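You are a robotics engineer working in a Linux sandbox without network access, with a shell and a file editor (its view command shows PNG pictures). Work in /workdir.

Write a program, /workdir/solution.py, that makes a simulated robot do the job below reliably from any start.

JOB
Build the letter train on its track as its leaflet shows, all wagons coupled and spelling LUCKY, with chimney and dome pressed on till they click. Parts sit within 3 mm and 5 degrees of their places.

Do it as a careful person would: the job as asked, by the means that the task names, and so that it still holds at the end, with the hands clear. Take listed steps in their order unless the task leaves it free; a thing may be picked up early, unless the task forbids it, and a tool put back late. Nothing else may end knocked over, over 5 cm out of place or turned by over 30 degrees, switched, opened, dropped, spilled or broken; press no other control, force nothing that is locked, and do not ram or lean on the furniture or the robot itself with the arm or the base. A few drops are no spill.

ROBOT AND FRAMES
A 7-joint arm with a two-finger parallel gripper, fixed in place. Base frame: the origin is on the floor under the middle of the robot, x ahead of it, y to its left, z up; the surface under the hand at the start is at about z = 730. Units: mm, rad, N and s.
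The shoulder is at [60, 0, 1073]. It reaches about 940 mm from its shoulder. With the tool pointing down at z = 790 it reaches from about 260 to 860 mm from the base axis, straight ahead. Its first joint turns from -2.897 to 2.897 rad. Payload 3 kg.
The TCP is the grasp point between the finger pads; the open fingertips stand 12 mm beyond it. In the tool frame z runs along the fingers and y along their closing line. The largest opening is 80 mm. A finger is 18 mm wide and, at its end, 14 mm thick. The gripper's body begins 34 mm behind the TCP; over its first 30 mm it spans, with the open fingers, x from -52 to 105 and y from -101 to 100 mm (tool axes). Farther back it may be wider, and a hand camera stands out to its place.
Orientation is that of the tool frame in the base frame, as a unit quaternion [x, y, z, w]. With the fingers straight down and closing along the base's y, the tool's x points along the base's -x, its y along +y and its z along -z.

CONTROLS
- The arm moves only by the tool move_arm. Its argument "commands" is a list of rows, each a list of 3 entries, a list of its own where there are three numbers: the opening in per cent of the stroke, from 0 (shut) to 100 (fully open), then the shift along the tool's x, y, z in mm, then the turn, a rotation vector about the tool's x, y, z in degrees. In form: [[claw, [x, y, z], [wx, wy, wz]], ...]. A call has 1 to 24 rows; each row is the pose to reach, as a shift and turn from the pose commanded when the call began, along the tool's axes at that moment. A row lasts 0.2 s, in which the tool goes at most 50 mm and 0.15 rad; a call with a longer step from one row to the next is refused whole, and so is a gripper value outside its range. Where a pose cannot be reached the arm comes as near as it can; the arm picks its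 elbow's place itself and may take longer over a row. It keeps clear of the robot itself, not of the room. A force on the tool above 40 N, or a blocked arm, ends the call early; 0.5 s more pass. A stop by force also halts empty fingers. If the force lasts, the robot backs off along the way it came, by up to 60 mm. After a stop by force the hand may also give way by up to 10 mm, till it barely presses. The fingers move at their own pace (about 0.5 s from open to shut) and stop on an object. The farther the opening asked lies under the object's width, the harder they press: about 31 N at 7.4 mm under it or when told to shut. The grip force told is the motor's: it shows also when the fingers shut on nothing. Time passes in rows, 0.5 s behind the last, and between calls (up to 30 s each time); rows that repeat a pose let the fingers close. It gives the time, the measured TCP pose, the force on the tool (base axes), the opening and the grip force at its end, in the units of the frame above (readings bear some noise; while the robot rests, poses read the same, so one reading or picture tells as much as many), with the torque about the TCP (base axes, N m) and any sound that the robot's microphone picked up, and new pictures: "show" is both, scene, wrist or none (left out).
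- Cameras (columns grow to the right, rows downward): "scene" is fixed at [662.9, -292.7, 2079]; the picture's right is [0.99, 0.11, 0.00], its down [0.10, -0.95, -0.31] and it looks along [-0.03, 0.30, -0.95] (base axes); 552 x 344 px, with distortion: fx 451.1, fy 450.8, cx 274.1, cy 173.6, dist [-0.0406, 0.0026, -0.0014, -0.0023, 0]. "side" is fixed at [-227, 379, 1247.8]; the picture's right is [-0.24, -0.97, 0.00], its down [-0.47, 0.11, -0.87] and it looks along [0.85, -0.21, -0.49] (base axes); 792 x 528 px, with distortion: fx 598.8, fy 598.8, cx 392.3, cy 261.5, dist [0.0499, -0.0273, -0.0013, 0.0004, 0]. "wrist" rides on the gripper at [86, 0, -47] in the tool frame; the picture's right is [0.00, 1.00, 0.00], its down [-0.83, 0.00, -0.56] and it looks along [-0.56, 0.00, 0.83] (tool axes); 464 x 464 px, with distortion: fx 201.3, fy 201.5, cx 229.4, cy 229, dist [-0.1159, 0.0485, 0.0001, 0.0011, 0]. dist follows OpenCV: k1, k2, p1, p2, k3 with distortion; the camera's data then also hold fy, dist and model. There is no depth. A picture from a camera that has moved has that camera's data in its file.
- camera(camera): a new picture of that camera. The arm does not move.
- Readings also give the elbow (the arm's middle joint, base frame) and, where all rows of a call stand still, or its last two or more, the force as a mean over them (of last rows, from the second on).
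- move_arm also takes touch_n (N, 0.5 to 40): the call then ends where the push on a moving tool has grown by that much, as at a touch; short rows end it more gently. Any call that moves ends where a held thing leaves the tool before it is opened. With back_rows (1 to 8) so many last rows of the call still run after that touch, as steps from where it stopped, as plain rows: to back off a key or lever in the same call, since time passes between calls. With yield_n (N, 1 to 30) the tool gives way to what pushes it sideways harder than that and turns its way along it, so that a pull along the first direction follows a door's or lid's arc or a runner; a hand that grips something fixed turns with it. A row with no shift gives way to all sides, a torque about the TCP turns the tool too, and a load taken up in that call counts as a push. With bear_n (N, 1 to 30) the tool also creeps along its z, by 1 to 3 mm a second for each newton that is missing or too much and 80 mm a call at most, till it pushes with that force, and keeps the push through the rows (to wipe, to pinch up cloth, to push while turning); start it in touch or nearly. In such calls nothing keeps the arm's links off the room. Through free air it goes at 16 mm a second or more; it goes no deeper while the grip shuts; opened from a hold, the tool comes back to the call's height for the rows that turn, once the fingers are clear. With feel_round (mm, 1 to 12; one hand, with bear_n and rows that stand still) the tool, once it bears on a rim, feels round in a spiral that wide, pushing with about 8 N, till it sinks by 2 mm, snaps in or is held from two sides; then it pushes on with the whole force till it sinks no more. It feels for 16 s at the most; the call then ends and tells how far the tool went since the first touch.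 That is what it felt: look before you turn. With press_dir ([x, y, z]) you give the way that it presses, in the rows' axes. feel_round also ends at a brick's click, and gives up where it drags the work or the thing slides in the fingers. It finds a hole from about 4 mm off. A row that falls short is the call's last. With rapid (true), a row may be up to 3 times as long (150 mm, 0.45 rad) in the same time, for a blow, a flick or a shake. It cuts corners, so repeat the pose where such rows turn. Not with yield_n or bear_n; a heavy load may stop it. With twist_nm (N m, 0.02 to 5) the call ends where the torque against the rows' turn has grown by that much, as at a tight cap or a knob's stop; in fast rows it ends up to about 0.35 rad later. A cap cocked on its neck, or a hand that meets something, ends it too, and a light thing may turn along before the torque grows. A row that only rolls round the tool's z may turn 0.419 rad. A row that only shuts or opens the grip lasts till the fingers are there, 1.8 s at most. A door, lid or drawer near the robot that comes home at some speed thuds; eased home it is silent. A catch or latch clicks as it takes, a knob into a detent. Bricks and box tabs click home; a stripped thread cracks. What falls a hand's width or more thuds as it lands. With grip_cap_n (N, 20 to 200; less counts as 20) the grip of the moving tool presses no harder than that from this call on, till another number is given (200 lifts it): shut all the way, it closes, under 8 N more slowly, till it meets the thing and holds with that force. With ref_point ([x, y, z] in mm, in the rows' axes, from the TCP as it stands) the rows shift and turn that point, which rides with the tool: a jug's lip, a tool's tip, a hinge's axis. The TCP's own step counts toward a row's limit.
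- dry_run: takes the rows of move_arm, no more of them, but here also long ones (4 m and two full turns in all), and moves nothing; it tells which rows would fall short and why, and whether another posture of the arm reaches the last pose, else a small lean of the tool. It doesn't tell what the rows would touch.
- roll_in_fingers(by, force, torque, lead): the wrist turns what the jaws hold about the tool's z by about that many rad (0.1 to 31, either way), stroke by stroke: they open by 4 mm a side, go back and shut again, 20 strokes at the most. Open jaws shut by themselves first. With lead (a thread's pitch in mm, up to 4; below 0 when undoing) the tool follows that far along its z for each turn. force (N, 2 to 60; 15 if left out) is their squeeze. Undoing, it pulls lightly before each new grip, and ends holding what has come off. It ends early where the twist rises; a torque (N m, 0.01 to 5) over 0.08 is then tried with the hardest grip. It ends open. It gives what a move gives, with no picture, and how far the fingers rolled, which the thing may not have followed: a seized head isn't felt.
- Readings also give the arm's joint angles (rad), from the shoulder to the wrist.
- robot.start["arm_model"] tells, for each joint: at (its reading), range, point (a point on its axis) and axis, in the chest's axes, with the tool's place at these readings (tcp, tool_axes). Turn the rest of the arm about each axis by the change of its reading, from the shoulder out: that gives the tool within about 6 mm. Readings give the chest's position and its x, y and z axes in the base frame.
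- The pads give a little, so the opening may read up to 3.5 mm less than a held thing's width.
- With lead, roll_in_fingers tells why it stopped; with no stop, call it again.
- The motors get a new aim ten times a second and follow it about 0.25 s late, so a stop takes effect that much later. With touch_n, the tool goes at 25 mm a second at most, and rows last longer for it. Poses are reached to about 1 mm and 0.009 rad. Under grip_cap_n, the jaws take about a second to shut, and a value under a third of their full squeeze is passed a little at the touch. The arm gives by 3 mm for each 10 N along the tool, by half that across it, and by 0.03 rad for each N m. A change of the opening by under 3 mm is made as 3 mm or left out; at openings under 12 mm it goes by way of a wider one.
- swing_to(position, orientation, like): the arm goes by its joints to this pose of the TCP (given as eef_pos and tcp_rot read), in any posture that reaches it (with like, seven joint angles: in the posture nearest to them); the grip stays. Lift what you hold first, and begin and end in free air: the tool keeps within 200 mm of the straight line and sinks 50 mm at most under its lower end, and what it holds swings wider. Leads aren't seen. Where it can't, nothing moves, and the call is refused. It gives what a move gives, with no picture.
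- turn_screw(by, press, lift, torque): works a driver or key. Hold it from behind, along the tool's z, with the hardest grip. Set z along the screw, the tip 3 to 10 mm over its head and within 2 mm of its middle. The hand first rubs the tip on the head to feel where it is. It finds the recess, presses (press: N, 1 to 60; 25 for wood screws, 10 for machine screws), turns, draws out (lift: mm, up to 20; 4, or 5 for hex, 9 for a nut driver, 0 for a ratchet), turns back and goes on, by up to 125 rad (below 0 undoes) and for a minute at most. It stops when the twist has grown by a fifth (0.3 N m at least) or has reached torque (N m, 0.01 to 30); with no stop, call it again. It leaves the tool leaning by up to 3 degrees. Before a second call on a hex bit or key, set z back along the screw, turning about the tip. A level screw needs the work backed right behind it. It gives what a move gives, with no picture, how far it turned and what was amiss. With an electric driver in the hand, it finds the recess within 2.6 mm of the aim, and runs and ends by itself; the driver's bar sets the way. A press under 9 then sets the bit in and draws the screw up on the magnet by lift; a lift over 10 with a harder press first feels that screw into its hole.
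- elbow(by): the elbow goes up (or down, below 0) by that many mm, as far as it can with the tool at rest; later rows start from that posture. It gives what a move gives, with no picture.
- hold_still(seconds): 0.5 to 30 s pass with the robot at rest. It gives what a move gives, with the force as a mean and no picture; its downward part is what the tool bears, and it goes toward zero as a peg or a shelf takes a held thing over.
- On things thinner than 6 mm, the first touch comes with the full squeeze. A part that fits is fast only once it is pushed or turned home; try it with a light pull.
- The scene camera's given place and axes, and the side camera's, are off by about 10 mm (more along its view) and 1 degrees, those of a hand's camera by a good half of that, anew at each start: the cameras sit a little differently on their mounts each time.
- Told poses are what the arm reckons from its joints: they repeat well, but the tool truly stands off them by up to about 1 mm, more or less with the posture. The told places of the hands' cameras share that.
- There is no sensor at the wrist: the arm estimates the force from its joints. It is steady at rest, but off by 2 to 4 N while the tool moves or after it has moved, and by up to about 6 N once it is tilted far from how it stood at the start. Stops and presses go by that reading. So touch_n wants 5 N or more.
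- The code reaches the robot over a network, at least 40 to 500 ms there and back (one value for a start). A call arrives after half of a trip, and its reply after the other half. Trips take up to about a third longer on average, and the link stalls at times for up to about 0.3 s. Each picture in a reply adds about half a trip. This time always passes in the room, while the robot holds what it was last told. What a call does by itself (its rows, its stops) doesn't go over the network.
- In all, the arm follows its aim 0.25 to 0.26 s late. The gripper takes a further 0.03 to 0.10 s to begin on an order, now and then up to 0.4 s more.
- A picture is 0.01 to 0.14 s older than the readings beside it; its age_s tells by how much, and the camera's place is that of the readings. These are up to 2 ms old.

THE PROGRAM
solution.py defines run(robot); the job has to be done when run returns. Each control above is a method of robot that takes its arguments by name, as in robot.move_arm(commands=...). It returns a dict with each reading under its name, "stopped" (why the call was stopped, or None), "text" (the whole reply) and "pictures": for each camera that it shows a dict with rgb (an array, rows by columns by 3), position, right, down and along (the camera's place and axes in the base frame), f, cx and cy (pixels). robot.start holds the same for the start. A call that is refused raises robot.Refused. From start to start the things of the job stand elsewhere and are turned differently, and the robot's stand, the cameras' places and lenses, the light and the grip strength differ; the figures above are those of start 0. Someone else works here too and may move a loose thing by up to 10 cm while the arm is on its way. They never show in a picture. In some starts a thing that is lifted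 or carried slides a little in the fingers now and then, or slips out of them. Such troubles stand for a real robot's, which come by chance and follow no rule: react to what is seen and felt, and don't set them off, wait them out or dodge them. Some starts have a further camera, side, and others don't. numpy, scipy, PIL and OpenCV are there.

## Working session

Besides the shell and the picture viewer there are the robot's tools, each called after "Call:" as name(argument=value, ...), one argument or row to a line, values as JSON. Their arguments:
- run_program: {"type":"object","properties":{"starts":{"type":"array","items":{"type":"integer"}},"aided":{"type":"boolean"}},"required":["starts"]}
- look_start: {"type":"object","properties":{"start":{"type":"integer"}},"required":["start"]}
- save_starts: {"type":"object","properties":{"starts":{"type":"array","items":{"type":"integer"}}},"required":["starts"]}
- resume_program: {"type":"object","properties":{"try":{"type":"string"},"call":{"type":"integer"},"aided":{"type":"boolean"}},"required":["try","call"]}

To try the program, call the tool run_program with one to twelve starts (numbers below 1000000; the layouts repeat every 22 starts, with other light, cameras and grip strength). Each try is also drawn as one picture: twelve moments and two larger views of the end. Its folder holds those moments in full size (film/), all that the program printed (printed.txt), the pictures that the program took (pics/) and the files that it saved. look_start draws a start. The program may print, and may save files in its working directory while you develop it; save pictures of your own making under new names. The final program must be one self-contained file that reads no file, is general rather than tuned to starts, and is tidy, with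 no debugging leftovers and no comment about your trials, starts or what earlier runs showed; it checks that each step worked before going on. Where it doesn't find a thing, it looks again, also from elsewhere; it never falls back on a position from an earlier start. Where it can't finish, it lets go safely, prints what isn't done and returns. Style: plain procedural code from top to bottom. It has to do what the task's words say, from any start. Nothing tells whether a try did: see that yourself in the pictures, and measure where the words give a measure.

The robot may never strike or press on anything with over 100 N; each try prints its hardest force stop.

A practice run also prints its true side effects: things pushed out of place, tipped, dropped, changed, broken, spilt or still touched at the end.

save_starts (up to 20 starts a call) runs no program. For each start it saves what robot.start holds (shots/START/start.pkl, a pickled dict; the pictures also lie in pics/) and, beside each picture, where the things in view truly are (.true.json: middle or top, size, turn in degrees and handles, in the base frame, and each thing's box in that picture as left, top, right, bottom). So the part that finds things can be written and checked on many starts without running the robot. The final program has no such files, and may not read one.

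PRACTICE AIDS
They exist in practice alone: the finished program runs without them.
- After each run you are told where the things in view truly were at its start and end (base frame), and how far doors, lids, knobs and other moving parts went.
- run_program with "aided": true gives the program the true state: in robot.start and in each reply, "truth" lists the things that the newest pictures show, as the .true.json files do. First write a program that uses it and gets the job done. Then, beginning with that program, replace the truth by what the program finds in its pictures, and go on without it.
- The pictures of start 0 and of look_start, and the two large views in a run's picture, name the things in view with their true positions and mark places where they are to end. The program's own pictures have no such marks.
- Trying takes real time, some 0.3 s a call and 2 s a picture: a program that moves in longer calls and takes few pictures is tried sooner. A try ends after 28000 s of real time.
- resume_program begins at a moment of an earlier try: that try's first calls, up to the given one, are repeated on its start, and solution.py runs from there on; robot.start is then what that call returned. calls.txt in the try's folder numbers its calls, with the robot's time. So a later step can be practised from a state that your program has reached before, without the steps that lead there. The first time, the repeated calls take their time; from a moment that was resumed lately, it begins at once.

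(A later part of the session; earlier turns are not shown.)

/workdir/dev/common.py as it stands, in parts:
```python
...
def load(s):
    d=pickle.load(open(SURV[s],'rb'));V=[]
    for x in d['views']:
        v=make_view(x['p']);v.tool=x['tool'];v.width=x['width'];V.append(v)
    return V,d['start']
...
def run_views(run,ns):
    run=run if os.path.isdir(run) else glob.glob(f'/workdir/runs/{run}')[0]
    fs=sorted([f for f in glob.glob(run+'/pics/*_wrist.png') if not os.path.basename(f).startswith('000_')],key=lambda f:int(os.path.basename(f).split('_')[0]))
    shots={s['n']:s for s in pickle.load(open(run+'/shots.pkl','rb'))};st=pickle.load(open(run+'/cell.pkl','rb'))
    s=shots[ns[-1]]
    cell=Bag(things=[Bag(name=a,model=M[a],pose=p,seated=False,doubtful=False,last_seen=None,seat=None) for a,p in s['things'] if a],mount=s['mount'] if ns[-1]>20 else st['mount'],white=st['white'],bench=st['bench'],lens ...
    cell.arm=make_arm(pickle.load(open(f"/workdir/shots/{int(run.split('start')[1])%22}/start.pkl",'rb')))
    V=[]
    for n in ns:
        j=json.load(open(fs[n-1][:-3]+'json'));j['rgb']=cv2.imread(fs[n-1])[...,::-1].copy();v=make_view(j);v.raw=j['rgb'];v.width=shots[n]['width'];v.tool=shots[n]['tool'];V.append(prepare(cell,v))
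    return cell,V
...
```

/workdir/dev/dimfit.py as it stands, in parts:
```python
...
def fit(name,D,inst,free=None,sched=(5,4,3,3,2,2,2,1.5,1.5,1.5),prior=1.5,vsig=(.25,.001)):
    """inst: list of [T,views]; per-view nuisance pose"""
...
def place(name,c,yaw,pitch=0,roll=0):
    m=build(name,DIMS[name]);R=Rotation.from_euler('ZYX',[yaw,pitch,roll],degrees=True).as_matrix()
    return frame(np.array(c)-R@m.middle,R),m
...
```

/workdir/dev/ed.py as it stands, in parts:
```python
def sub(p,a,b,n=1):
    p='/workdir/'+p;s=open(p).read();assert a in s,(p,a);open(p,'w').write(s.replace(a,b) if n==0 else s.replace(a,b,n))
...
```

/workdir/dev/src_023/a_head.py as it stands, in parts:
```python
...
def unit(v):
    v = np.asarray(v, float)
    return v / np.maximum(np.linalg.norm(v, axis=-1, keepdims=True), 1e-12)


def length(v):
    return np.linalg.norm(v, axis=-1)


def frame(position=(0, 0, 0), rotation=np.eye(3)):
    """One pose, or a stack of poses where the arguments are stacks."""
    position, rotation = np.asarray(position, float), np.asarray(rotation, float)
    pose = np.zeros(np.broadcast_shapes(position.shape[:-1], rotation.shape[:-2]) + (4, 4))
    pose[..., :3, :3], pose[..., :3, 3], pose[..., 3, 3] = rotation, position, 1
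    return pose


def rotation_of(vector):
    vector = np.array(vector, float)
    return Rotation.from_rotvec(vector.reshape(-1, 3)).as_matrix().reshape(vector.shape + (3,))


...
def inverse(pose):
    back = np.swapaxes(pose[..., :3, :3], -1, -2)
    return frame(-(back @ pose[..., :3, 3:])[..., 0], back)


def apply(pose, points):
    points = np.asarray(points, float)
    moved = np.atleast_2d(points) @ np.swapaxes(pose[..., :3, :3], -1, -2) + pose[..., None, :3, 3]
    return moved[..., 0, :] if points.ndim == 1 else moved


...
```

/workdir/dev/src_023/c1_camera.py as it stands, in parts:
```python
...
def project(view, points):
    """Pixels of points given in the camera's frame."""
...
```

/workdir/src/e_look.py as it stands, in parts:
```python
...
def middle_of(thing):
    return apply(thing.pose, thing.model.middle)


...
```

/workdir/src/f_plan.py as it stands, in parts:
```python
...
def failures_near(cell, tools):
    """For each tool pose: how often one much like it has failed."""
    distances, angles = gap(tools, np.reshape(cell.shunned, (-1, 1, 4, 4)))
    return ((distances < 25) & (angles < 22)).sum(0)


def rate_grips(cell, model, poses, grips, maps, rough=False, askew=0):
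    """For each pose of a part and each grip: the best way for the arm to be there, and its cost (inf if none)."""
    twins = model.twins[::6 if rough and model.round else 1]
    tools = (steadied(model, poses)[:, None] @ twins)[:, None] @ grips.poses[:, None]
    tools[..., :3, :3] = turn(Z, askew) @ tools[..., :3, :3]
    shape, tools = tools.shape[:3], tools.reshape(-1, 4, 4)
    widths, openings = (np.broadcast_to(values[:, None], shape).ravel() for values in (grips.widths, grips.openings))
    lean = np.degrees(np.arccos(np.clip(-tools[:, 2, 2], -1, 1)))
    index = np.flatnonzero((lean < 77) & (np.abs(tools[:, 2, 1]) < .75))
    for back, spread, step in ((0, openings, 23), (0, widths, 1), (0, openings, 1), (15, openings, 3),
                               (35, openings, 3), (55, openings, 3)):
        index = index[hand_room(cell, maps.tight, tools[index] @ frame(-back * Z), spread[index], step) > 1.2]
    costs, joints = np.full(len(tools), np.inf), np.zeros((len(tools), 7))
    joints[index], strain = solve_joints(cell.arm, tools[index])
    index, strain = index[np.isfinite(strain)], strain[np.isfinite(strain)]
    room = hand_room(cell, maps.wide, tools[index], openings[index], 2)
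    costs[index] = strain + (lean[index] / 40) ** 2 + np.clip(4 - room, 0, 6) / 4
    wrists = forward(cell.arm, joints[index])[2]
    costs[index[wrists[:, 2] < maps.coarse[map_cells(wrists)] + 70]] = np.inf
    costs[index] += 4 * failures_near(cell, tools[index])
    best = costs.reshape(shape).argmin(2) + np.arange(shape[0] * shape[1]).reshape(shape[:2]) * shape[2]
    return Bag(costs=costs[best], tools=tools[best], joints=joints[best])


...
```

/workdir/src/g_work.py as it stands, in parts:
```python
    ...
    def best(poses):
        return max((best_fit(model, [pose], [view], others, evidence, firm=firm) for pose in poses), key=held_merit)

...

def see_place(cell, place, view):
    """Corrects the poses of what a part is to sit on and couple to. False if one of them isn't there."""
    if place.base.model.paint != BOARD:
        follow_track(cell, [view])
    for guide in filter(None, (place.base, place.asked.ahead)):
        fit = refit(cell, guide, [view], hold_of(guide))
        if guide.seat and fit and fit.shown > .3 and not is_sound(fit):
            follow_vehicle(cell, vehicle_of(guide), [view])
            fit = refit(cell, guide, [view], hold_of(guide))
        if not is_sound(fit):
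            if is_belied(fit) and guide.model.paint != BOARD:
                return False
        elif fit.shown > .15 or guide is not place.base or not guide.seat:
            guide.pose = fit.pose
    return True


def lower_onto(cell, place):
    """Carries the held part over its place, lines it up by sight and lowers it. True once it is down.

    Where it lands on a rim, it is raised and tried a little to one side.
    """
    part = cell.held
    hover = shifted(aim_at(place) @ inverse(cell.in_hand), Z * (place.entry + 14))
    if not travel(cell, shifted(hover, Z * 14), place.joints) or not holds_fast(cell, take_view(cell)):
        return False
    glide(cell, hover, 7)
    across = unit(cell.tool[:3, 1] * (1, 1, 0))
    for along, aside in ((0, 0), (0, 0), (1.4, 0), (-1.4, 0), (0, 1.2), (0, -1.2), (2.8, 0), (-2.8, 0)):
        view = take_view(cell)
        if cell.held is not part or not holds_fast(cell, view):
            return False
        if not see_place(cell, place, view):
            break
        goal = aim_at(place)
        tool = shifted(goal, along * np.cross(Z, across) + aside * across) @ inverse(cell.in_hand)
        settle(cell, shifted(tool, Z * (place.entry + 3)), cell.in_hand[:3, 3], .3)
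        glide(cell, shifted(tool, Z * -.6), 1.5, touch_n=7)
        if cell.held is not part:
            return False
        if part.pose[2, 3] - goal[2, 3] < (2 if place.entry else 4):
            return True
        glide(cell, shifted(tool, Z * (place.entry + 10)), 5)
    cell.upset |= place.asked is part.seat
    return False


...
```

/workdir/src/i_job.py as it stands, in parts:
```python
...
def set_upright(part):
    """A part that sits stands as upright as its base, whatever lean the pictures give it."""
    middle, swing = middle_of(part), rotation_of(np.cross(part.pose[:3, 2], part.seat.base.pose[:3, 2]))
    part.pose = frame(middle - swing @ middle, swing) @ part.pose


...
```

View /tmp/v.png

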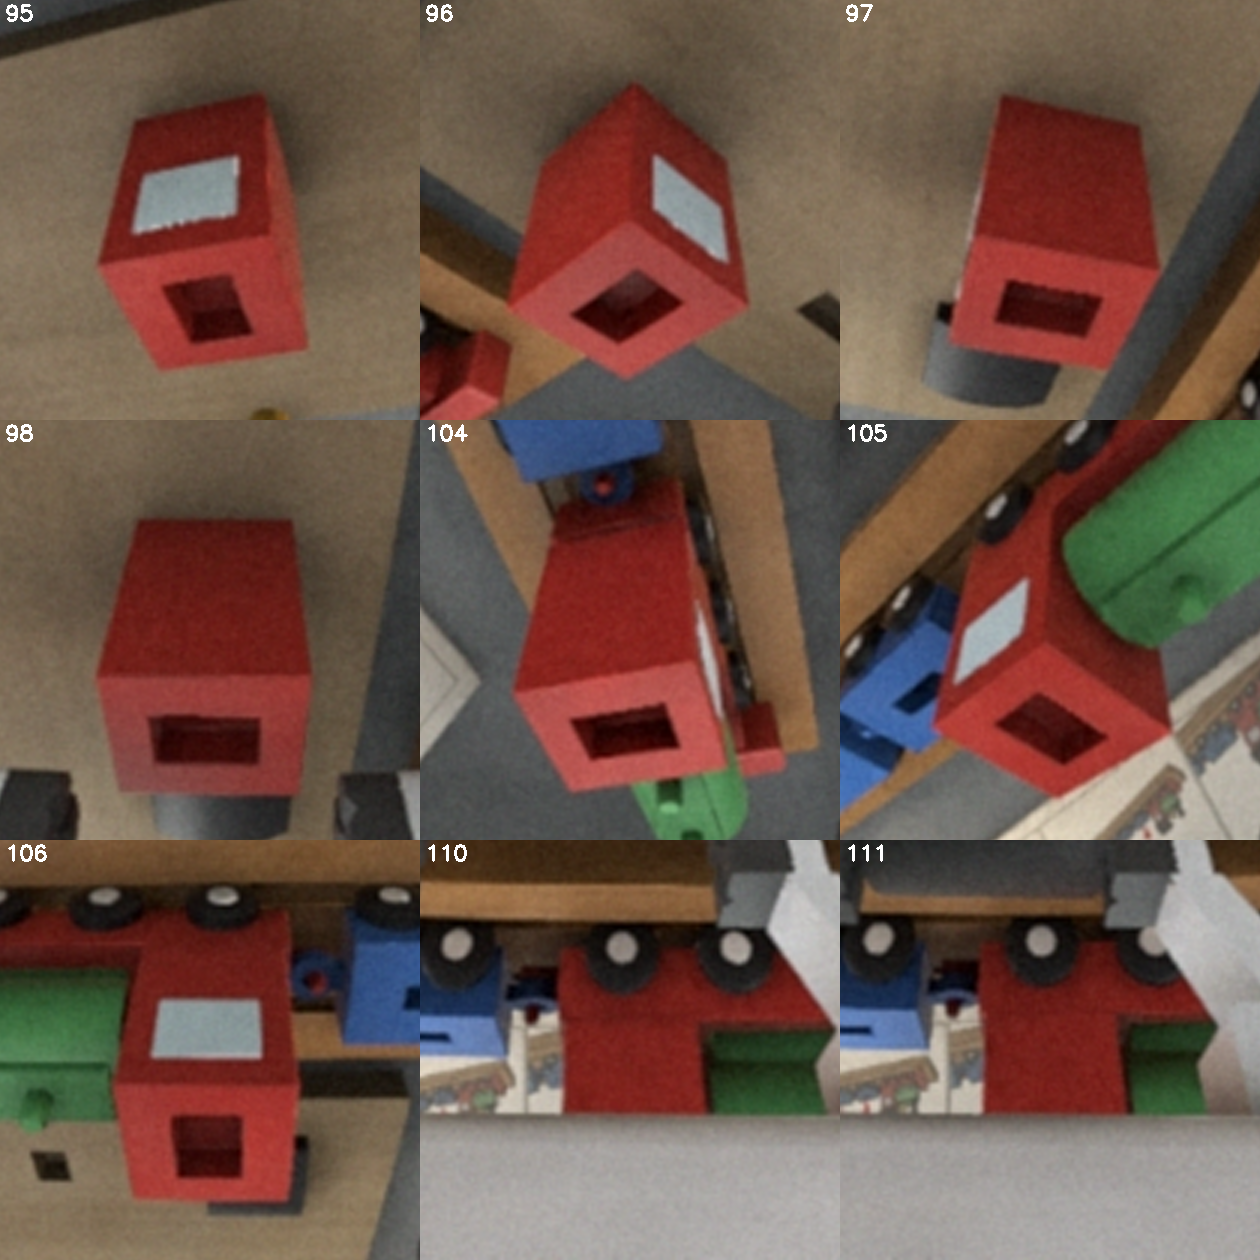

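```bash
cd /workdir && awk '/^== roof/{n++} n==1' runs/031_start357/log.txt | awk '/^== chimney/{exit} 1' | cut -c1-170 | tail -12; echo ....; awk '/^== chimney/{f=1} /^== dome/{exit} f' runs/031_start357/log.txt | grep -E "press|heard|#[0-9]+ t|place|-> " | cut -c1-170 | tail -22; echo ....; awk '/^== Y/{f=1} f' runs/031_start357/log.txt | grep -E "roof|REVIEW|true_up|^==|move_track|push|#[0-9]+ t.*(stopped|heard)" | cut -c1-230 | head -60
```

```text
    settle 1 [0.06 0.03 0.15] 0.36
    #357 t739 move_arm z844.1 F[-1.4  1.   1.1] w41.0  
   -> True [0.1  0.49 1.56] [-0.2 -0.  -0.4]
  drawn 0.5 0.5
  let_go #357
  examine roof #359
    refit roof pic109x3 m132 p0.25 s0.56 e0.85 [ 0.36 -0.79 -1.22] [ 1.2 -0.  -0.1]
   -> True [ 14.8 738.6 830.2] up [ 0.01 -0.01  1.  ] [ 0.36 -0.79 -1.22] [ 1.2 -0.  -0.1]
  refit track pic109x3 m2855 p0.75 s0.49 e0.95 [0.32 0.07 1.37] [ 0.  0. -0.]
  rolled chassis by -0.0 to 0.8 1.6s
  refit cab pic109x3 m26 p1.00 s0.02 e0.56 [-0.23 -0.11 -0.71] [-0.4 -0.  -0.7]
== done [-0.21  0.06  1.05] [  -0.    -0.  -179.8]
....
    #379 t793 move_arm z760.6 F[-0.8  1.1 -1.4] w23.8  
   -> True width 14.0 for 14.8
  place engine board [-149.  -79.   37.] up[ 0.9 -0.  -0.4] lean 53 q[ 2.24  0.63 -0.02  2.11 -0.92  1.14 -0.4 ]
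    #390 t812 move_arm z769.8 F[-0.7  2.7 -1.4] w14.0 stopped in row 3: the force on the tool changed by as much a 
   -> True [ 1.6   0.35 -0.49] [ 0.   0.1 -0.1]
   -> True [-109.   442.3  755. ] up [ 0.96 -0.23  0.15] [-16.73  -1.47  -0.73] [ 3.6 29.7 13.3]
  plan chimney cost 6.9 y[0. 1. 0.] z[-0.87  0.   -0.5 ] at[ 9.4  0.  14.2] w14.8 o27 tw0 lean 21 q[ 1.89  0.46  0.03  2.37  0.97  0.44 -2.35] places 1 1.7s
    #406 t848 move_arm z763.5 F[ 0.   0.4 -1.8] w27.6  
   -> True width 14.6 for 14.8
  place boiler [-18.  -0.  41.] up[-0.  0.  1.] lean 60 q[ 1.97  1.06 -0.03  1.2  -1.11  1.27 -0.96]
    #420 t870 move_arm z838.1 F[-0.8  2.7  1.1] w14.0 stopped in row 4: the force on the tool changed by as much a 
    #424 t875 move_arm z837.8 F[-0.8  3.9 -0.2] w14.0 stopped in row 5: the force on the tool changed by as much a 
    #428 t880 move_arm z831.7 F[-1.7  3.3  0.8] w14.0  
   -> True [-1.3  -0.32 -0.34] [ 0.2 -0.1 -0.1]
   -> True [-54.  740.1 828.8] up [0.01 0.   1.  ] [ 2.37  0.92 -3.48] [-0.4 -0.3 95.2]
  press_home #438
    #442 t911 move_arm z856.8 F[-2.5  0.5  0.6] w49.8 stopped in row 7: the force on the tool changed by as much a 
    #444 t913 move_arm z856.2 F[0.8 1.8 6.4] w49.8  
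    #445 t914 move_arm z856.0 F[ 0.8  0.1 10.1] w49.8  
    #446 t914 move_arm z855.4 F[-1.7  1.1 13.7] w49.9  
    #447 t915 move_arm z854.3 F[-1.   1.2 17.7] w49.9  heard: snap
   -> True [-53.9 740.1 827.8] up [0.01 0.   1.  ] [ 0.13  0.13 -1.02] [-0.  -0.1 -3.1]
....
== Y #654 t1331 real 1807
== done [0.23 0.33 0.4 ] [-0.  0.  0.]
  refit roof pic209x8 m83 p0.17 s0.47 e0.65 [0.11 0.59 0.93] [ 0.4 -0.4  0.5]
REVIEW chassis [0.4 0.1 0.4] | wagon [ 0.4 -0.2  0.1] | wagon [ 0.9 -0.   0.5] | wagon [ 0.   0.3 -0. ] | wagon [ 0.6 -0.1 -0.1] | wagon [ 0.2  0.1 -0.3] | boiler [-0.4  0.3 -0.4] | cab [-0.3  0.1 -1.9] | roof [-0.1  0.4  2.4] | c
true_up #721
move_track #721
  push_track #721
  refit roof pic228x8 m69 p0.21 s0.52 e0.56 [-0.45  0.6  -0.19] [-0.  -0.4 -0.7]
REVIEW chassis [0.4 0.3 0.7] | wagon [ 0.2 -0.2 -0.5] | wagon [-0.2  0.1 -0.5] | wagon [-1.2  0.3 -1.2] | wagon [-1.9  0.1 -0.5] | wagon [-2.8  0.  -0.5] | boiler [-0.5  0.8 -0.8] | cab [-0.4  0.5 -2.4] | roof [-0.4  0.6  2.5] | c
true_up #772
  refit roof pic241x8 m76 p0.14 s0.55 e0.62 [ 0.02 -0.84  1.66] [ 0.2 -0.2  0.1]
  refit roof pic244x3 m204 p0.84 s0.67 e0.83 [0.21 0.02 0.35] [ 0.2 -0.  -0. ]
  refit roof pic247x3 m186 p0.60 s0.62 e0.89 [ 0.05 -0.18  0.01] [-0.2 -0.2 -0. ]
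REVIEW chassis [ 0.2 -0.1  1.1] | wagon [ 0.2 -0.7  1.3] | wagon [-0.  -0.3  1.5] | wagon [-1.2 -0.2  0.9] | wagon [-0.4 -0.2  1.4] | wagon [-1.6 -0.5  1. ] | boiler [ 0.1  0.8 -1.5] | cab [-0.1  0.4 -2.4] | roof NO [-0.2  0.   4.
== roof #825 t1697 real 2196
  examine roof #825
    refit roof pic250x3 m201 p0.73 s0.66 e0.87 [-0.21 -0.02  0.01] [0.4 0.2 0. ]
  plan roof cost 1.6 y[0. 1. 0.] z[ 0.  0. -1.] at[0.  0.  7.3] w47.8 o57 tw0 lean 0 q[ 1.5   0.87 -0.    1.36 -0.01  0.9  -1.61] places 1 0.6s
    refit roof pic251x1 m154 p0.26 s0.45 e0.99 [-0.33 -0.03  0.2 ] [ 0.4  0.1 -0. ]
    refit roof pic252x1 m33 p-0.10 s0.38 e0.64 [0.07 0.29 0.13] [ 0.1 -0.   0.3]
      refit roof pic253x1 m46 p-0.15 s0.42 e0.77 [-0.1   0.17 -0.14] [ 0.2 -0.2  0.3]
      refit roof pic254x1 m39 p-0.04 s0.34 e0.66 [-0.06 -0.08 -0.07] [0.2 0.1 0.2]
      refit roof pic255x1 m30 p-0.10 s0.30 e0.61 [0.09 0.03 0.16] [0.1 0.1 0.1]
    #850 t1739 move_arm z836.2 F[1.2 1.7 0.5] w47.2 stopped in row 9: the force on the tool changed by as much a 
      refit roof pic256x1 m43 p-0.09 s0.32 e0.71 [-0.15 -0.2  -0.22] [0.2 0.2 0.2]
    #854 t1745 move_arm z836.2 F[0.1 1.  0.9] w47.2 stopped in row 8: the force on the tool changed by as much a 
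      refit roof pic257x1 m41 p-0.10 s0.32 e0.70 [-0.12 -0.37 -0.17] [0.2 0.2 0.2]
    #861 t1755 move_arm z843.9 F[1.1 0.1 0.2] w47.2 stopped in row 5: the force on the tool changed by as much a 
      refit roof pic258x1 m43 p-0.06 s0.32 e0.70 [ 0.05 -0.01  0.1 ] [0.2 0.1 0.2]
    #869 t1768 move_arm z836.1 F[0.7 2.4 0. ] w47.2 stopped in row 8: the force on the tool changed by as much a 
      refit roof pic259x1 m43 p-0.06 s0.32 e0.70 [-0.01 -0.07  0.01] [ 0.2 -0.1  0.1]
    #877 t1780 move_arm z836.2 F[1.2 0.9 0.3] w47.2 stopped in row 8: the force on the tool changed by as much a 
      refit roof pic260x1 m33 p-0.15 s0.38 e0.67 [ 0.04 -0.04  0.08] [0.3 0.1 0.3]
    #883 t1789 move_arm z844.1 F[ 0.5 -0.9 -0.8] w47.2 stopped in row 4: the force on the tool changed by as much a 
      refit roof pic261x1 m39 p-0.09 s0.32 e0.68 [ 0.17 -0.    0.29] [ 0.1 -0.1  0.2]
    #891 t1800 move_arm z843.9 F[1.2 0.5 0.9] w47.2 stopped in row 5: the force on the tool changed by as much a 
    refit roof pic262x1 m42 p-0.08 s0.32 e0.69 [-0.07 -0.27 -0.11] [ 0.1 -0.1  0.3]
      refit roof pic263x1 m165 p0.80 s0.64 e0.87 [-0.01 -0.06  0.03] [0.2 0.  0.3]
      refit roof pic264x1 m170 p0.82 s0.65 e0.88 [-0.73 -0.06 -1.13] [0.3 0.  0.1]
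== FAILED
REVIEW chassis [0.6 0.4 0.3] | wagon [ 0.8 -0.4  1.1] | wagon [0.2 0.  1. ] | wagon [-0.9  0.2  0.6] | wagon [0.  0.  0.4] | wagon [-0.9 -0.4  0.5] | boiler [-0.   0.4  0.4] | cab [-0.   0.5  0.8] | roof NO [ 528.8 -260.1  -73.7] 
== roof #937 t1888 real 2430
  examine roof #937
    refit roof pic282x3 m270 p0.91 s1.15 e0.71 [ 1.09 -0.66  0.31] [ 0.6  0.2 -0.4]
  plan roof cost 1.7 y[0. 1. 0.] z[ 0.  0. -1.] at[0.  0.  7.3] w47.8 o57 tw0 lean 0 q[ 0.68  1.02 -0.    1.29 -0.02  0.83  0.7 ] places 1 0.7s
    refit roof pic283x1 m335 p0.97 s1.12 e1.01 [-0.05  0.39  0.53] [0.2 0.2 0. ]
    refit roof pic284x1 m158 p0.68 s0.61 e0.95 [0.45 1.   0.71] [ 0.2 -0.5 -0.1]
      refit roof pic285x1 m31 p-0.04 s0.39 e0.60 [-0.1   0.12 -0.1 ] [ 0.3 -0.1  0.2]
      refit roof pic286x1 m31 p-0.04 s0.33 e0.60 [-0.36  0.44 -0.49] [0.5 0.5 0.2]
  examine roof #962
    refit roof pic289x3 m203 p0.83 s0.73 e0.79 [-0.45 -0.35  0.68] [-0.4  0.8 -0.3]
== done [0.02 0.28 1.03] [   0.     0.  -179.8]
  refit roof pic301x8 m97 p0.19 s0.58 e0.69 [ 0.33  0.24 -0.28] [-0.1  0.4  0. ]
REVIEW chassis [-0.4  0.3 -0. ] | wagon [-0.1 -0.5  0.7] | wagon [-0.3 -0.1  1.1] | wagon [-1.5  0.   0.8] | wagon [-0.5 -0.3  1.7] | wagon [-1.7 -0.5  1.5] | boiler [0.1 0.4 0.9] | cab [ 0.6  0.  -0.1] | roof [-0.3  0.6  1.7] | c
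true_up #996
  refit roof pic314x8 m87 p0.08 s0.49 e0.68 [-0.04 -0.41 -0.71] [ 0.2  0.1 -0.1]
REVIEW chassis [ 0.1  0.4 -0.4] | wagon [ 0.5 -0.5  0.3] | wagon [-0.  -0.1 -0. ] | wagon [-1.3  0.1 -0.1] | wagon [-0.3  0.1  0.2] | wagon [ 0.5  0.1 -0.2] | boiler [0.  0.5 1. ] | cab [ 0.6  0.2 -0.7] | roof [-0.1  0.8  2. ] | c
true_up #1034
```

```bash
cd /workdir && awk '/^== K/{f=1} /^== Y/{exit} f' runs/031_start362/log.txt | grep -v -E "refit track|settle" | cut -c1-150 | head -64
```

```text
== K #616 t1310 real 1839
  examine K #616
    refit K pic183x3 m309 p0.99 s0.91 e0.68 [ 0.03 -0.08  0.27] [-0.1  0.  -0.1]
   -> True [593.3 176.9 768.1] up [-0. -0.  1.] [ 0.03 -0.09  0.27] [-0.1  0.  -0.1]
  plan K cost 1.7 y[0. 1. 0.] z[ 0.  0. -1.] at[ 0.   0.  24.3] w13.7 o23 tw0 lean 0 q[0.32 0.57 0.   2.14 0.   0.43 1.11] places 1 1.7s
  pick #622
    refit K pic184x1 m230 p1.00 s0.70 e0.68 [ 0.32 -0.13  0.35] [-0.  -0.6  0.1]
    #629 t1344 move_arm z771.5 F[ 0.  -0.6  0. ] w22.4  
   -> True width 14.0 for 13.7
    refit K pic185x1 m163 p0.95 s0.47 e0.72 [-0.05  0.13  0.12] [0.4 0.3 0.2]
  in hand True [0.09 0.03 0.12] [ 0.4 -0.3  0.2]
  place wagon [-0. -0. 28.] up[ 0. -0.  1.] lean 0 q[0.31 0.87 0.   1.46 0.   0.81 1.13]
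  lower #632
      refit K pic186x1 m147 p0.94 s0.47 e0.65 [-0.12  0.03  0.09] [0.2 0.5 0.1]
    in hand True [-0.01  0.05 -0.02] [-0.1 -0.1 -0.1]
      refit K pic187x1 m157 p0.95 s0.47 e0.70 [-0.2 -0.1 -0.1] [ 0.2  0.4 -0. ]
    in hand True [-0.1   0.11 -0.19] [-0.   0.  -0.1]
    refit wagon pic187x1 m123 p0.44 s0.14 e0.77 [ 2.04  0.11 -0.09] [-0.2 -0.1  0.2]
    #641 t1363 move_arm z810.1 F[-0.3 -0.3  1.8] w14.0 stopped in row 6: the force on the tool changed by as much a 
      refit K pic188x1 m129 p0.95 s0.40 e0.69 [-0.35  0.16 -0.13] [0.2 0.7 0.1]
    in hand True [-0.02 -0.27 -0.04] [-0.  -0.3  0.1]
    refit wagon pic188x1 m86 p0.09 s0.09 e0.69 [ 1.61  0.15 -0.08] [-0.6 -0.  -0.3]
    #645 t1369 move_arm z810.4 F[-0.7  0.8 -0.4] w14.0 stopped in row 7: the force on the tool changed by as much a 
      refit K pic189x1 m128 p0.93 s0.40 e0.69 [-0.12  0.06  0.01] [0.2 0.4 0. ]
    in hand True [0.07 0.09 0.14] [-0.   0.4 -0.1]
    refit wagon pic189x1 m75 p0.05 s0.08 e0.69 [1.82 0.12 0.29] [0.1 0.2 0.3]
    #651 t1378 move_arm z810.2 F[-0.2 -1.2  1.3] w14.0 stopped in row 6: the force on the tool changed by as much a 
      refit K pic190x1 m130 p0.93 s0.38 e0.79 [-0.13  0.05  0.07] [0.3 0.5 0. ]
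    in hand True [0.04 0.07 0.07] [ 0.1 -0.1 -0. ]
    refit wagon pic190x1 m85 p-0.22 s0.07 e0.72 [ 1.48  0.24 -0.14] [-0.7  0.1 -0.3]
    #659 t1390 move_arm z809.6 F[ 0.   0.3 -0.7] w14.0 stopped in row 6: the force on the tool changed by as much a 
      refit K pic191x1 m138 p0.93 s0.42 e0.71 [-0.21 -0.    0.14] [ 0.2  0.8 -0.1]
    in hand True [0.04 0.02 0.08] [-0.1 -0.3 -0.1]
    refit wagon pic191x1 m107 p0.19 s0.10 e0.76 [ 0.97 -0.52 -0.1 ] [-0.5 -0.3 -0.6]
    #665 t1400 move_arm z810.2 F[-0.8  0.6  1.5] w14.0 stopped in row 6: the force on the tool changed by as much a 
      refit K pic192x1 m126 p0.93 s0.37 e0.78 [-0.28 -0.32 -0.03] [0.3 0.7 0.1]
    in hand True [-0.09  0.34 -0.17] [0.  0.  0.1]
    refit wagon pic192x1 m37 p0.45 s0.06 e0.49 [ 1.54 -0.15 -0.8 ] [ 0.2 -0.4 -0.3]
    #670 t1407 move_arm z810.2 F[-1.  -0.7  1.9] w14.0 stopped in row 6: the force on the tool changed by as much a 
      refit K pic193x1 m124 p0.93 s0.40 e0.67 [-0.32 -0.06 -0.09] [0.2 0.8 0. ]
    in hand True [-0.02 -0.3  -0.06] [-0.1 -0.  -0. ]
    refit wagon pic193x1 m94 p0.34 s0.10 e0.75 [ 1.69 -0.37 -0.02] [ 0.2 -0.2 -0.1]
    #676 t1416 move_arm z810.0 F[-0.4  0.2  0.9] w14.0 stopped in row 7: the force on the tool changed by as much a 
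      refit K pic194x1 m123 p0.92 s0.36 e0.77 [-0.12 -0.06  0.26] [0.2 0.7 0.1]
    in hand True [ 0.18 -0.01  0.35] [-0.  0.  0.]
    refit wagon pic194x1 m105 p-0.27 s0.07 e0.79 [ 1.11 -0.47  0.03] [-0.6 -0.4 -0.7]
    #684 t1430 move_arm z799.9 F[-1.7 -0.2  3. ] w14.0  
   -> True [2.75 0.85 0.66] [-0.  -0.1 -0.3]
  drawn -0.7 -0.7
  let_go #684
  examine K #686
    refit K pic197x3 m293 p0.99 s0.90 e0.65 [-0.17 -0.31 -0.3 ] [ 0.2 -0.  -0.1]
   -> True [745.6 216.3 797.1] up [0. 0. 1.] [-0.17 -0.31 -0.3 ] [ 0.2 -0.  -0.1]
  rolled wagon by 2.4 to -1.1 0.5s
  refit wagon pic197x3 m199 p0.71 s0.42 e0.62 [-0.15  0.24 -0.04] [ 0.3  0.1 -0.1]
== done [0.18 0.44 0.39] [-0.  -0.  -0.3]
```

```bash
cd /workdir && python - <<'E'
import sys; sys.path.insert(0,'dev')
from ed import *
sub('src/i_job.py','''    """A part that sits stands as upright as its base, whatever lean the pictures give it."""
    middle, swing = middle_of(part), rotation_of(np.cross(part.pose[:3, 2], part.seat.base.pose[:3, 2]))
    part.pose = frame(middle - swing @ middle, swing) @ part.pose
''','''    """A part that sits is as upright and as high as its seat, whatever lean and height the pictures give it."""
    middle, seat = middle_of(part), part.seat.base.pose @ part.seat.offset
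    swing = rotation_of(np.cross(part.pose[:3, 2], seat[:3, 2]))
    part.pose = frame(middle - swing @ middle, swing) @ part.pose
    part.pose[2, 3] = seat[2, 3]
''')
sub('src/g_work.py','''def see_place(cell, place, view):
    """Corrects the poses of what a part is to sit on and couple to. False if one of them isn't there."""
''','''def see_place(cell, place, view, missed):
    """Corrects the poses of what a part is to sit on and couple to. False if one of them isn't there.

    A base of which little shows is believed to be where it was, until the part has missed it.
    """
''')
sub('src/g_work.py','elif fit.shown > .15 or guide','elif fit.shown > (.05 if missed else .15) or guide')
sub('src/g_work.py','''    for along, aside in ((0, 0), (0, 0), (1.4, 0), (-1.4, 0), (0, 1.2), (0, -1.2), (2.8, 0), (-2.8, 0)):
''','''    for missed, (along, aside) in enumerate(((0, 0), (0, 0), (1.4, 0), (-1.4, 0), (0, 1.2), (0, -1.2), (2.8, 0), (-2.8, 0))):
''')
sub('src/g_work.py','see_place(cell, place, view):\n            break','see_place(cell, place, view, missed):\n            break')
sub('src/g_work.py','< (2 if place.entry else 4):','< (4 if not place.entry or missed and part.model.tenon else 2):')
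sub('src/f_plan.py','''    costs[index] += 4 * failures_near(cell, tools[index])
''','''    costs[index] += 4 * failures_near(cell, tools[index]) + .04 * length(joints[index] - cell.joints)
''')
E
python dev/pk.py 2>&1 | head -5; cat dev/pk.py | head -30; awk '/^== Y/{f=1} f' runs/031_start372/log.txt | grep -E "plan|place|->|LOSE|left the|search|#[0-9]+ t.*stopped|in hand" | cut -c1-170 | head -40
```

```text
import re,glob,sys,collections
rows=[]
for f in sorted(glob.glob('/workdir/runs/02[678]_*/log.txt')):
    L=open(f).read().split('\n');step=None;i=0
    for i,l in enumerate(L):
        m=re.match(r'== (\w+) #',l)
        if m: step=m.group(1)
        m=re.match(r'\s+place (boiler|chassis|cab|wagon|track) ',l)
        if m:
            base=m.group(1);j=i+2;blk=[]
            while j<len(L) and not re.match(r'\s{3,5}-> ',L[j]): blk.append(L[j]);j+=1
            pk=sum('stopped' in b for b in blk)
            r=[b for b in blk if re.match(r'\s+refit %s pic'%base,b) and not b.startswith('      ')]
            rows.append((step,base,f.split('/')[-2],pk,L[j].strip()[:8],r[0].strip() if r else ''))
for s in sys.argv[1:]:
    R=[r for r in rows if r[0]==s]
    print(s,len(R),'with pecks',sum(r[3]>0 for r in R))
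    if 1:
        for r in R: print('  ',r[2][4:],r[3],r[4],r[5][18:])
   -> True [649.3 222.6 750. ] up [-0.01  0.82  0.57] [0.08 0.25 0.11] [ 0.3 -0.   0.2]
  plan Y cost 16.2 y[-1.  0.  0.] z[ 0. -1. -0.] at[ 0.   7.  15.3] w11.6 o55 tw0 lean 34 q[0.42 0.74 0.   1.91 1.95 0.21 0.87] places 155 5.1s
   -> True width 11.2 for 11.6
  in hand True [ 0.16 -0.11  0.37] [-0.   0.4  0.2]
  place letter board [143. -36.  26.] up[-0.  1. -0.] lean 2 q[-0.1   0.72  0.    1.89  0.07  0.51 -0.94]
    #682 t1368 move_arm z793.2 F[-1.  -1.1  1. ] w0.0 stopped in row 9: the held thing left the tool; the commande 
    LOSE Y
   -> False empty
    search Y m384 p0.99 s1.01 e0.83 (array([705.,  25., 755.]), array([-0.  ,  1.  , -0.04]))
   -> True
   -> True [705.7  25.5 754.7] up [-0.   -1.   -0.04] [-0.    0.18 -0.39] [   0.    -0.  -179.7]
  plan Y cost 10.5 y[-1.  0.  0.] z[ 0.    0.87 -0.5 ] at[  0.  -10.7  52.9] w43.3 o52 tw0 lean 32 q[-0.01  0.73  0.04  2.21 -0.01 -0.36 -3.19] places 155 5.8s
   -> True width 42.9 for 43.3
  in hand True [-0.5  -0.21  0.11] [0.1 0.7 1. ]
  place wagon [-0. -0. 28.] up[-0. -0.  1.] lean 59 q[ 0.2   0.75 -0.    1.74  2.12  0.57 -2.5 ]
    in hand True [ 0.24  0.01 -0.6 ] [ 0.7 -1.   0.4]
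    in hand True [-0.05 -0.1   0.16] [-0.3  0.3 -0.2]
    #711 t1428 move_arm z839.5 F[-0.6 -0.8  3.4] w42.9 stopped in row 5: the force on the tool changed by as much a 
    in hand True [0.05 0.05 0.05] [-0.   0.  -0.1]
   -> True [-0.14  0.12  0.53] [ 0.3 -0.1  0. ]
   -> True [770.7 182.7 797.1] up [ 0. -0.  1.] [ 0.34 -0.33 -0.76] [-0.7  0.3 -0.7]
   -> True
 -> False
```

```bash
cd /workdir && python - <<'E'
import cv2,numpy as np,glob,pickle,sys
sys.path.insert(0,'dev')
from common import *
ims=[]
for d in sorted(glob.glob('/workdir/runs/031_*')):
    S=pickle.load(open(d+'/shots.pkl','rb'));best=None
    for s in S[-14:]:
        T=dict(s['things']);p=apply(T['boiler'],(0,0,42));c=apply(inverse(s['told']@s['mount']),p)
        if c[2]>0 and length(c[:2])/c[2]<.6:
            side=abs(unit(p-s['told'][:3,3])@T['boiler'][:3,1]);sc=side*2-length(c)/200
            if best is None or sc>best[0]: best=(sc,s['n'],p)
    cell,(v,)=run_views(d,[best[1]]);c=project(v,apply(inverse(v.pose),best[2]));a,b=np.clip(c-60,0,344).astype(int)
    im=cv2.resize(v.raw[b:b+120,a:a+120,::-1],None,fx=2.6,fy=2.6,interpolation=cv2.INTER_CUBIC);cv2.putText(im,d[-3:],(5,20),0,.7,(255,255,255),2);ims.append(im)
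cv2.imwrite('/tmp/v.png',np.vstack([np.hstack(ims[i:i+4]) for i in range(0,12,4)]))
E
for d in runs/031_*; do echo -n "${d##*start}:$(grep -c 'heard.*snap' $d/log.txt) "; done
```

```text
352:2 353:2 356:2 357:2 359:2 361:2 362:2 363:2 364:2 367:2 372:2 373:2 
```

View /tmp/v.png

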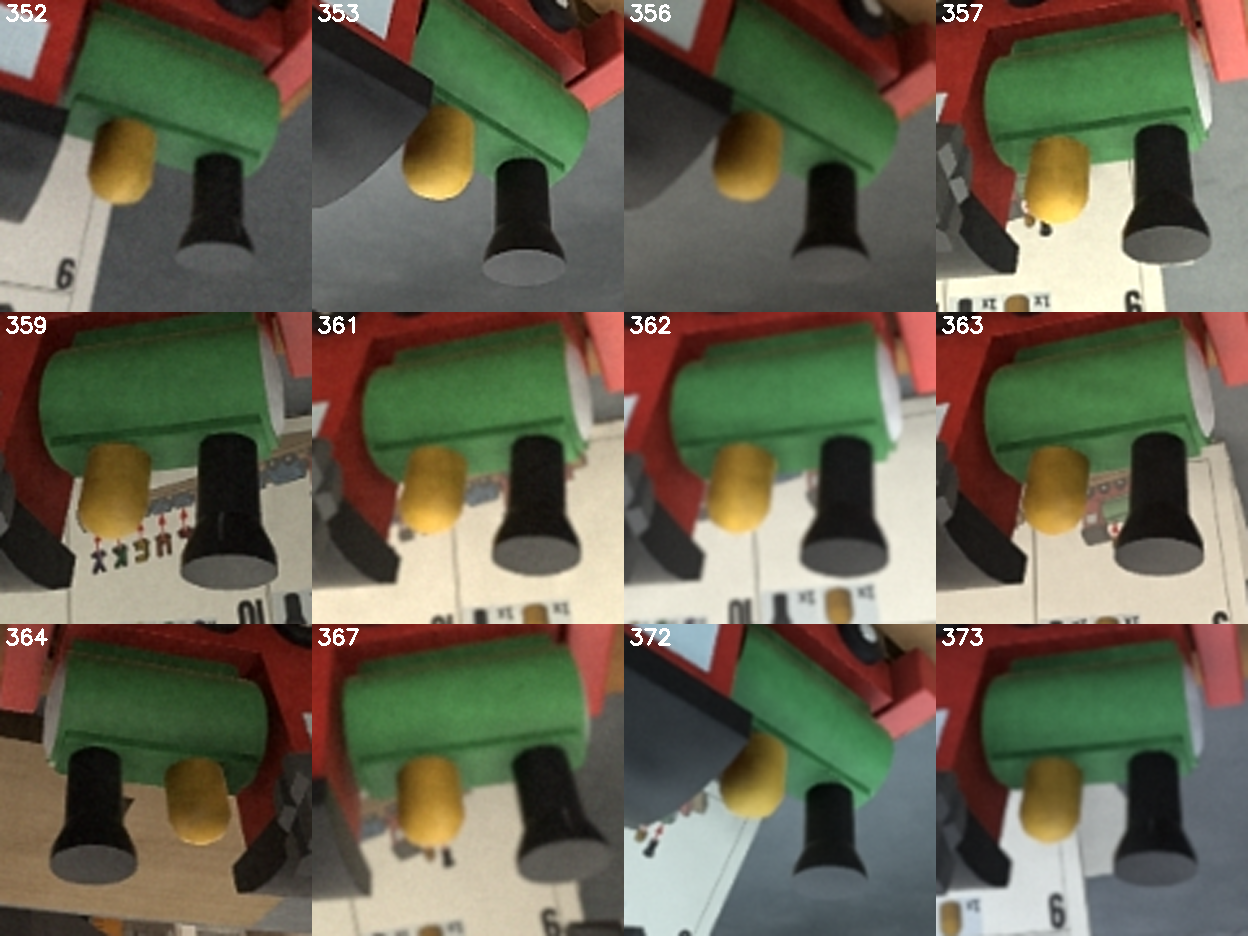

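```bash
cd /workdir; ls; ls src dev; wc -l src/*; cat build.sh
```

```text
build.sh
dev
log.txt
pics
runs
shots
solution.py
src
start0
dev:
R1.pkl
R2.pkl
R3.pkl
base.py
c1.py
cells
common.py
d1.py
d2.py
d3.py
d4.py
d5.py
d6.py
d7.py
d8.py
d9.py
dimfit.py
ed.py
explore2.py
explore_views.py
ft.py
geo.py
gf.py
ih.py
ih2.py
ih3.py
ih4.py
ih5.py
lg.sh
m1.py
m2.py
mont.py
old_sih.py
p1.py
p2.py
p3.py
p4.py
p5.py
pk.py
pmodels.py
pv.py
q1.py
q10.py
q11.py
q12.py
q13.py
q14.py
q15.py
q16.py
q17.py
q18.py
q2.py
q3.py
q4.py
q5.py
q6.py
q7.py
q8.py
q9.py
rv.py
siftcal.py
sl.py
sm.sh
sol_014.py
sol_022.py
sol_023.py
sol_024.py
sol_026.py
sol_027.py
sol_028.py
sol_029.py
sol_030.py
sol_031.py
src_022
src_023
st.py
tr.sh
when.py
x1.py
z_dev.py

src:
a_head.py
b_models.py
c1_camera.py
c2_colour.py
c3_edges.py
c4_find.py
d_arm.py
e_look.py
f_plan.py
g_work.py
h_track.py
i_job.py
    89 src/a_head.py
   238 src/b_models.py
    38 src/c1_camera.py
   122 src/c2_colour.py
    93 src/c3_edges.py
   192 src/c4_find.py
   281 src/d_arm.py
   250 src/e_look.py
   296 src/f_plan.py
   286 src/g_work.py
   144 src/h_track.py
   224 src/i_job.py
  2253 total
#!/bin/sh
cd /workdir; cat src/*.py > solution.py
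for f in "$@"; do cat $f >> solution.py; done
python -c "compile(open('/workdir/solution.py').read(),'s','exec')"
```

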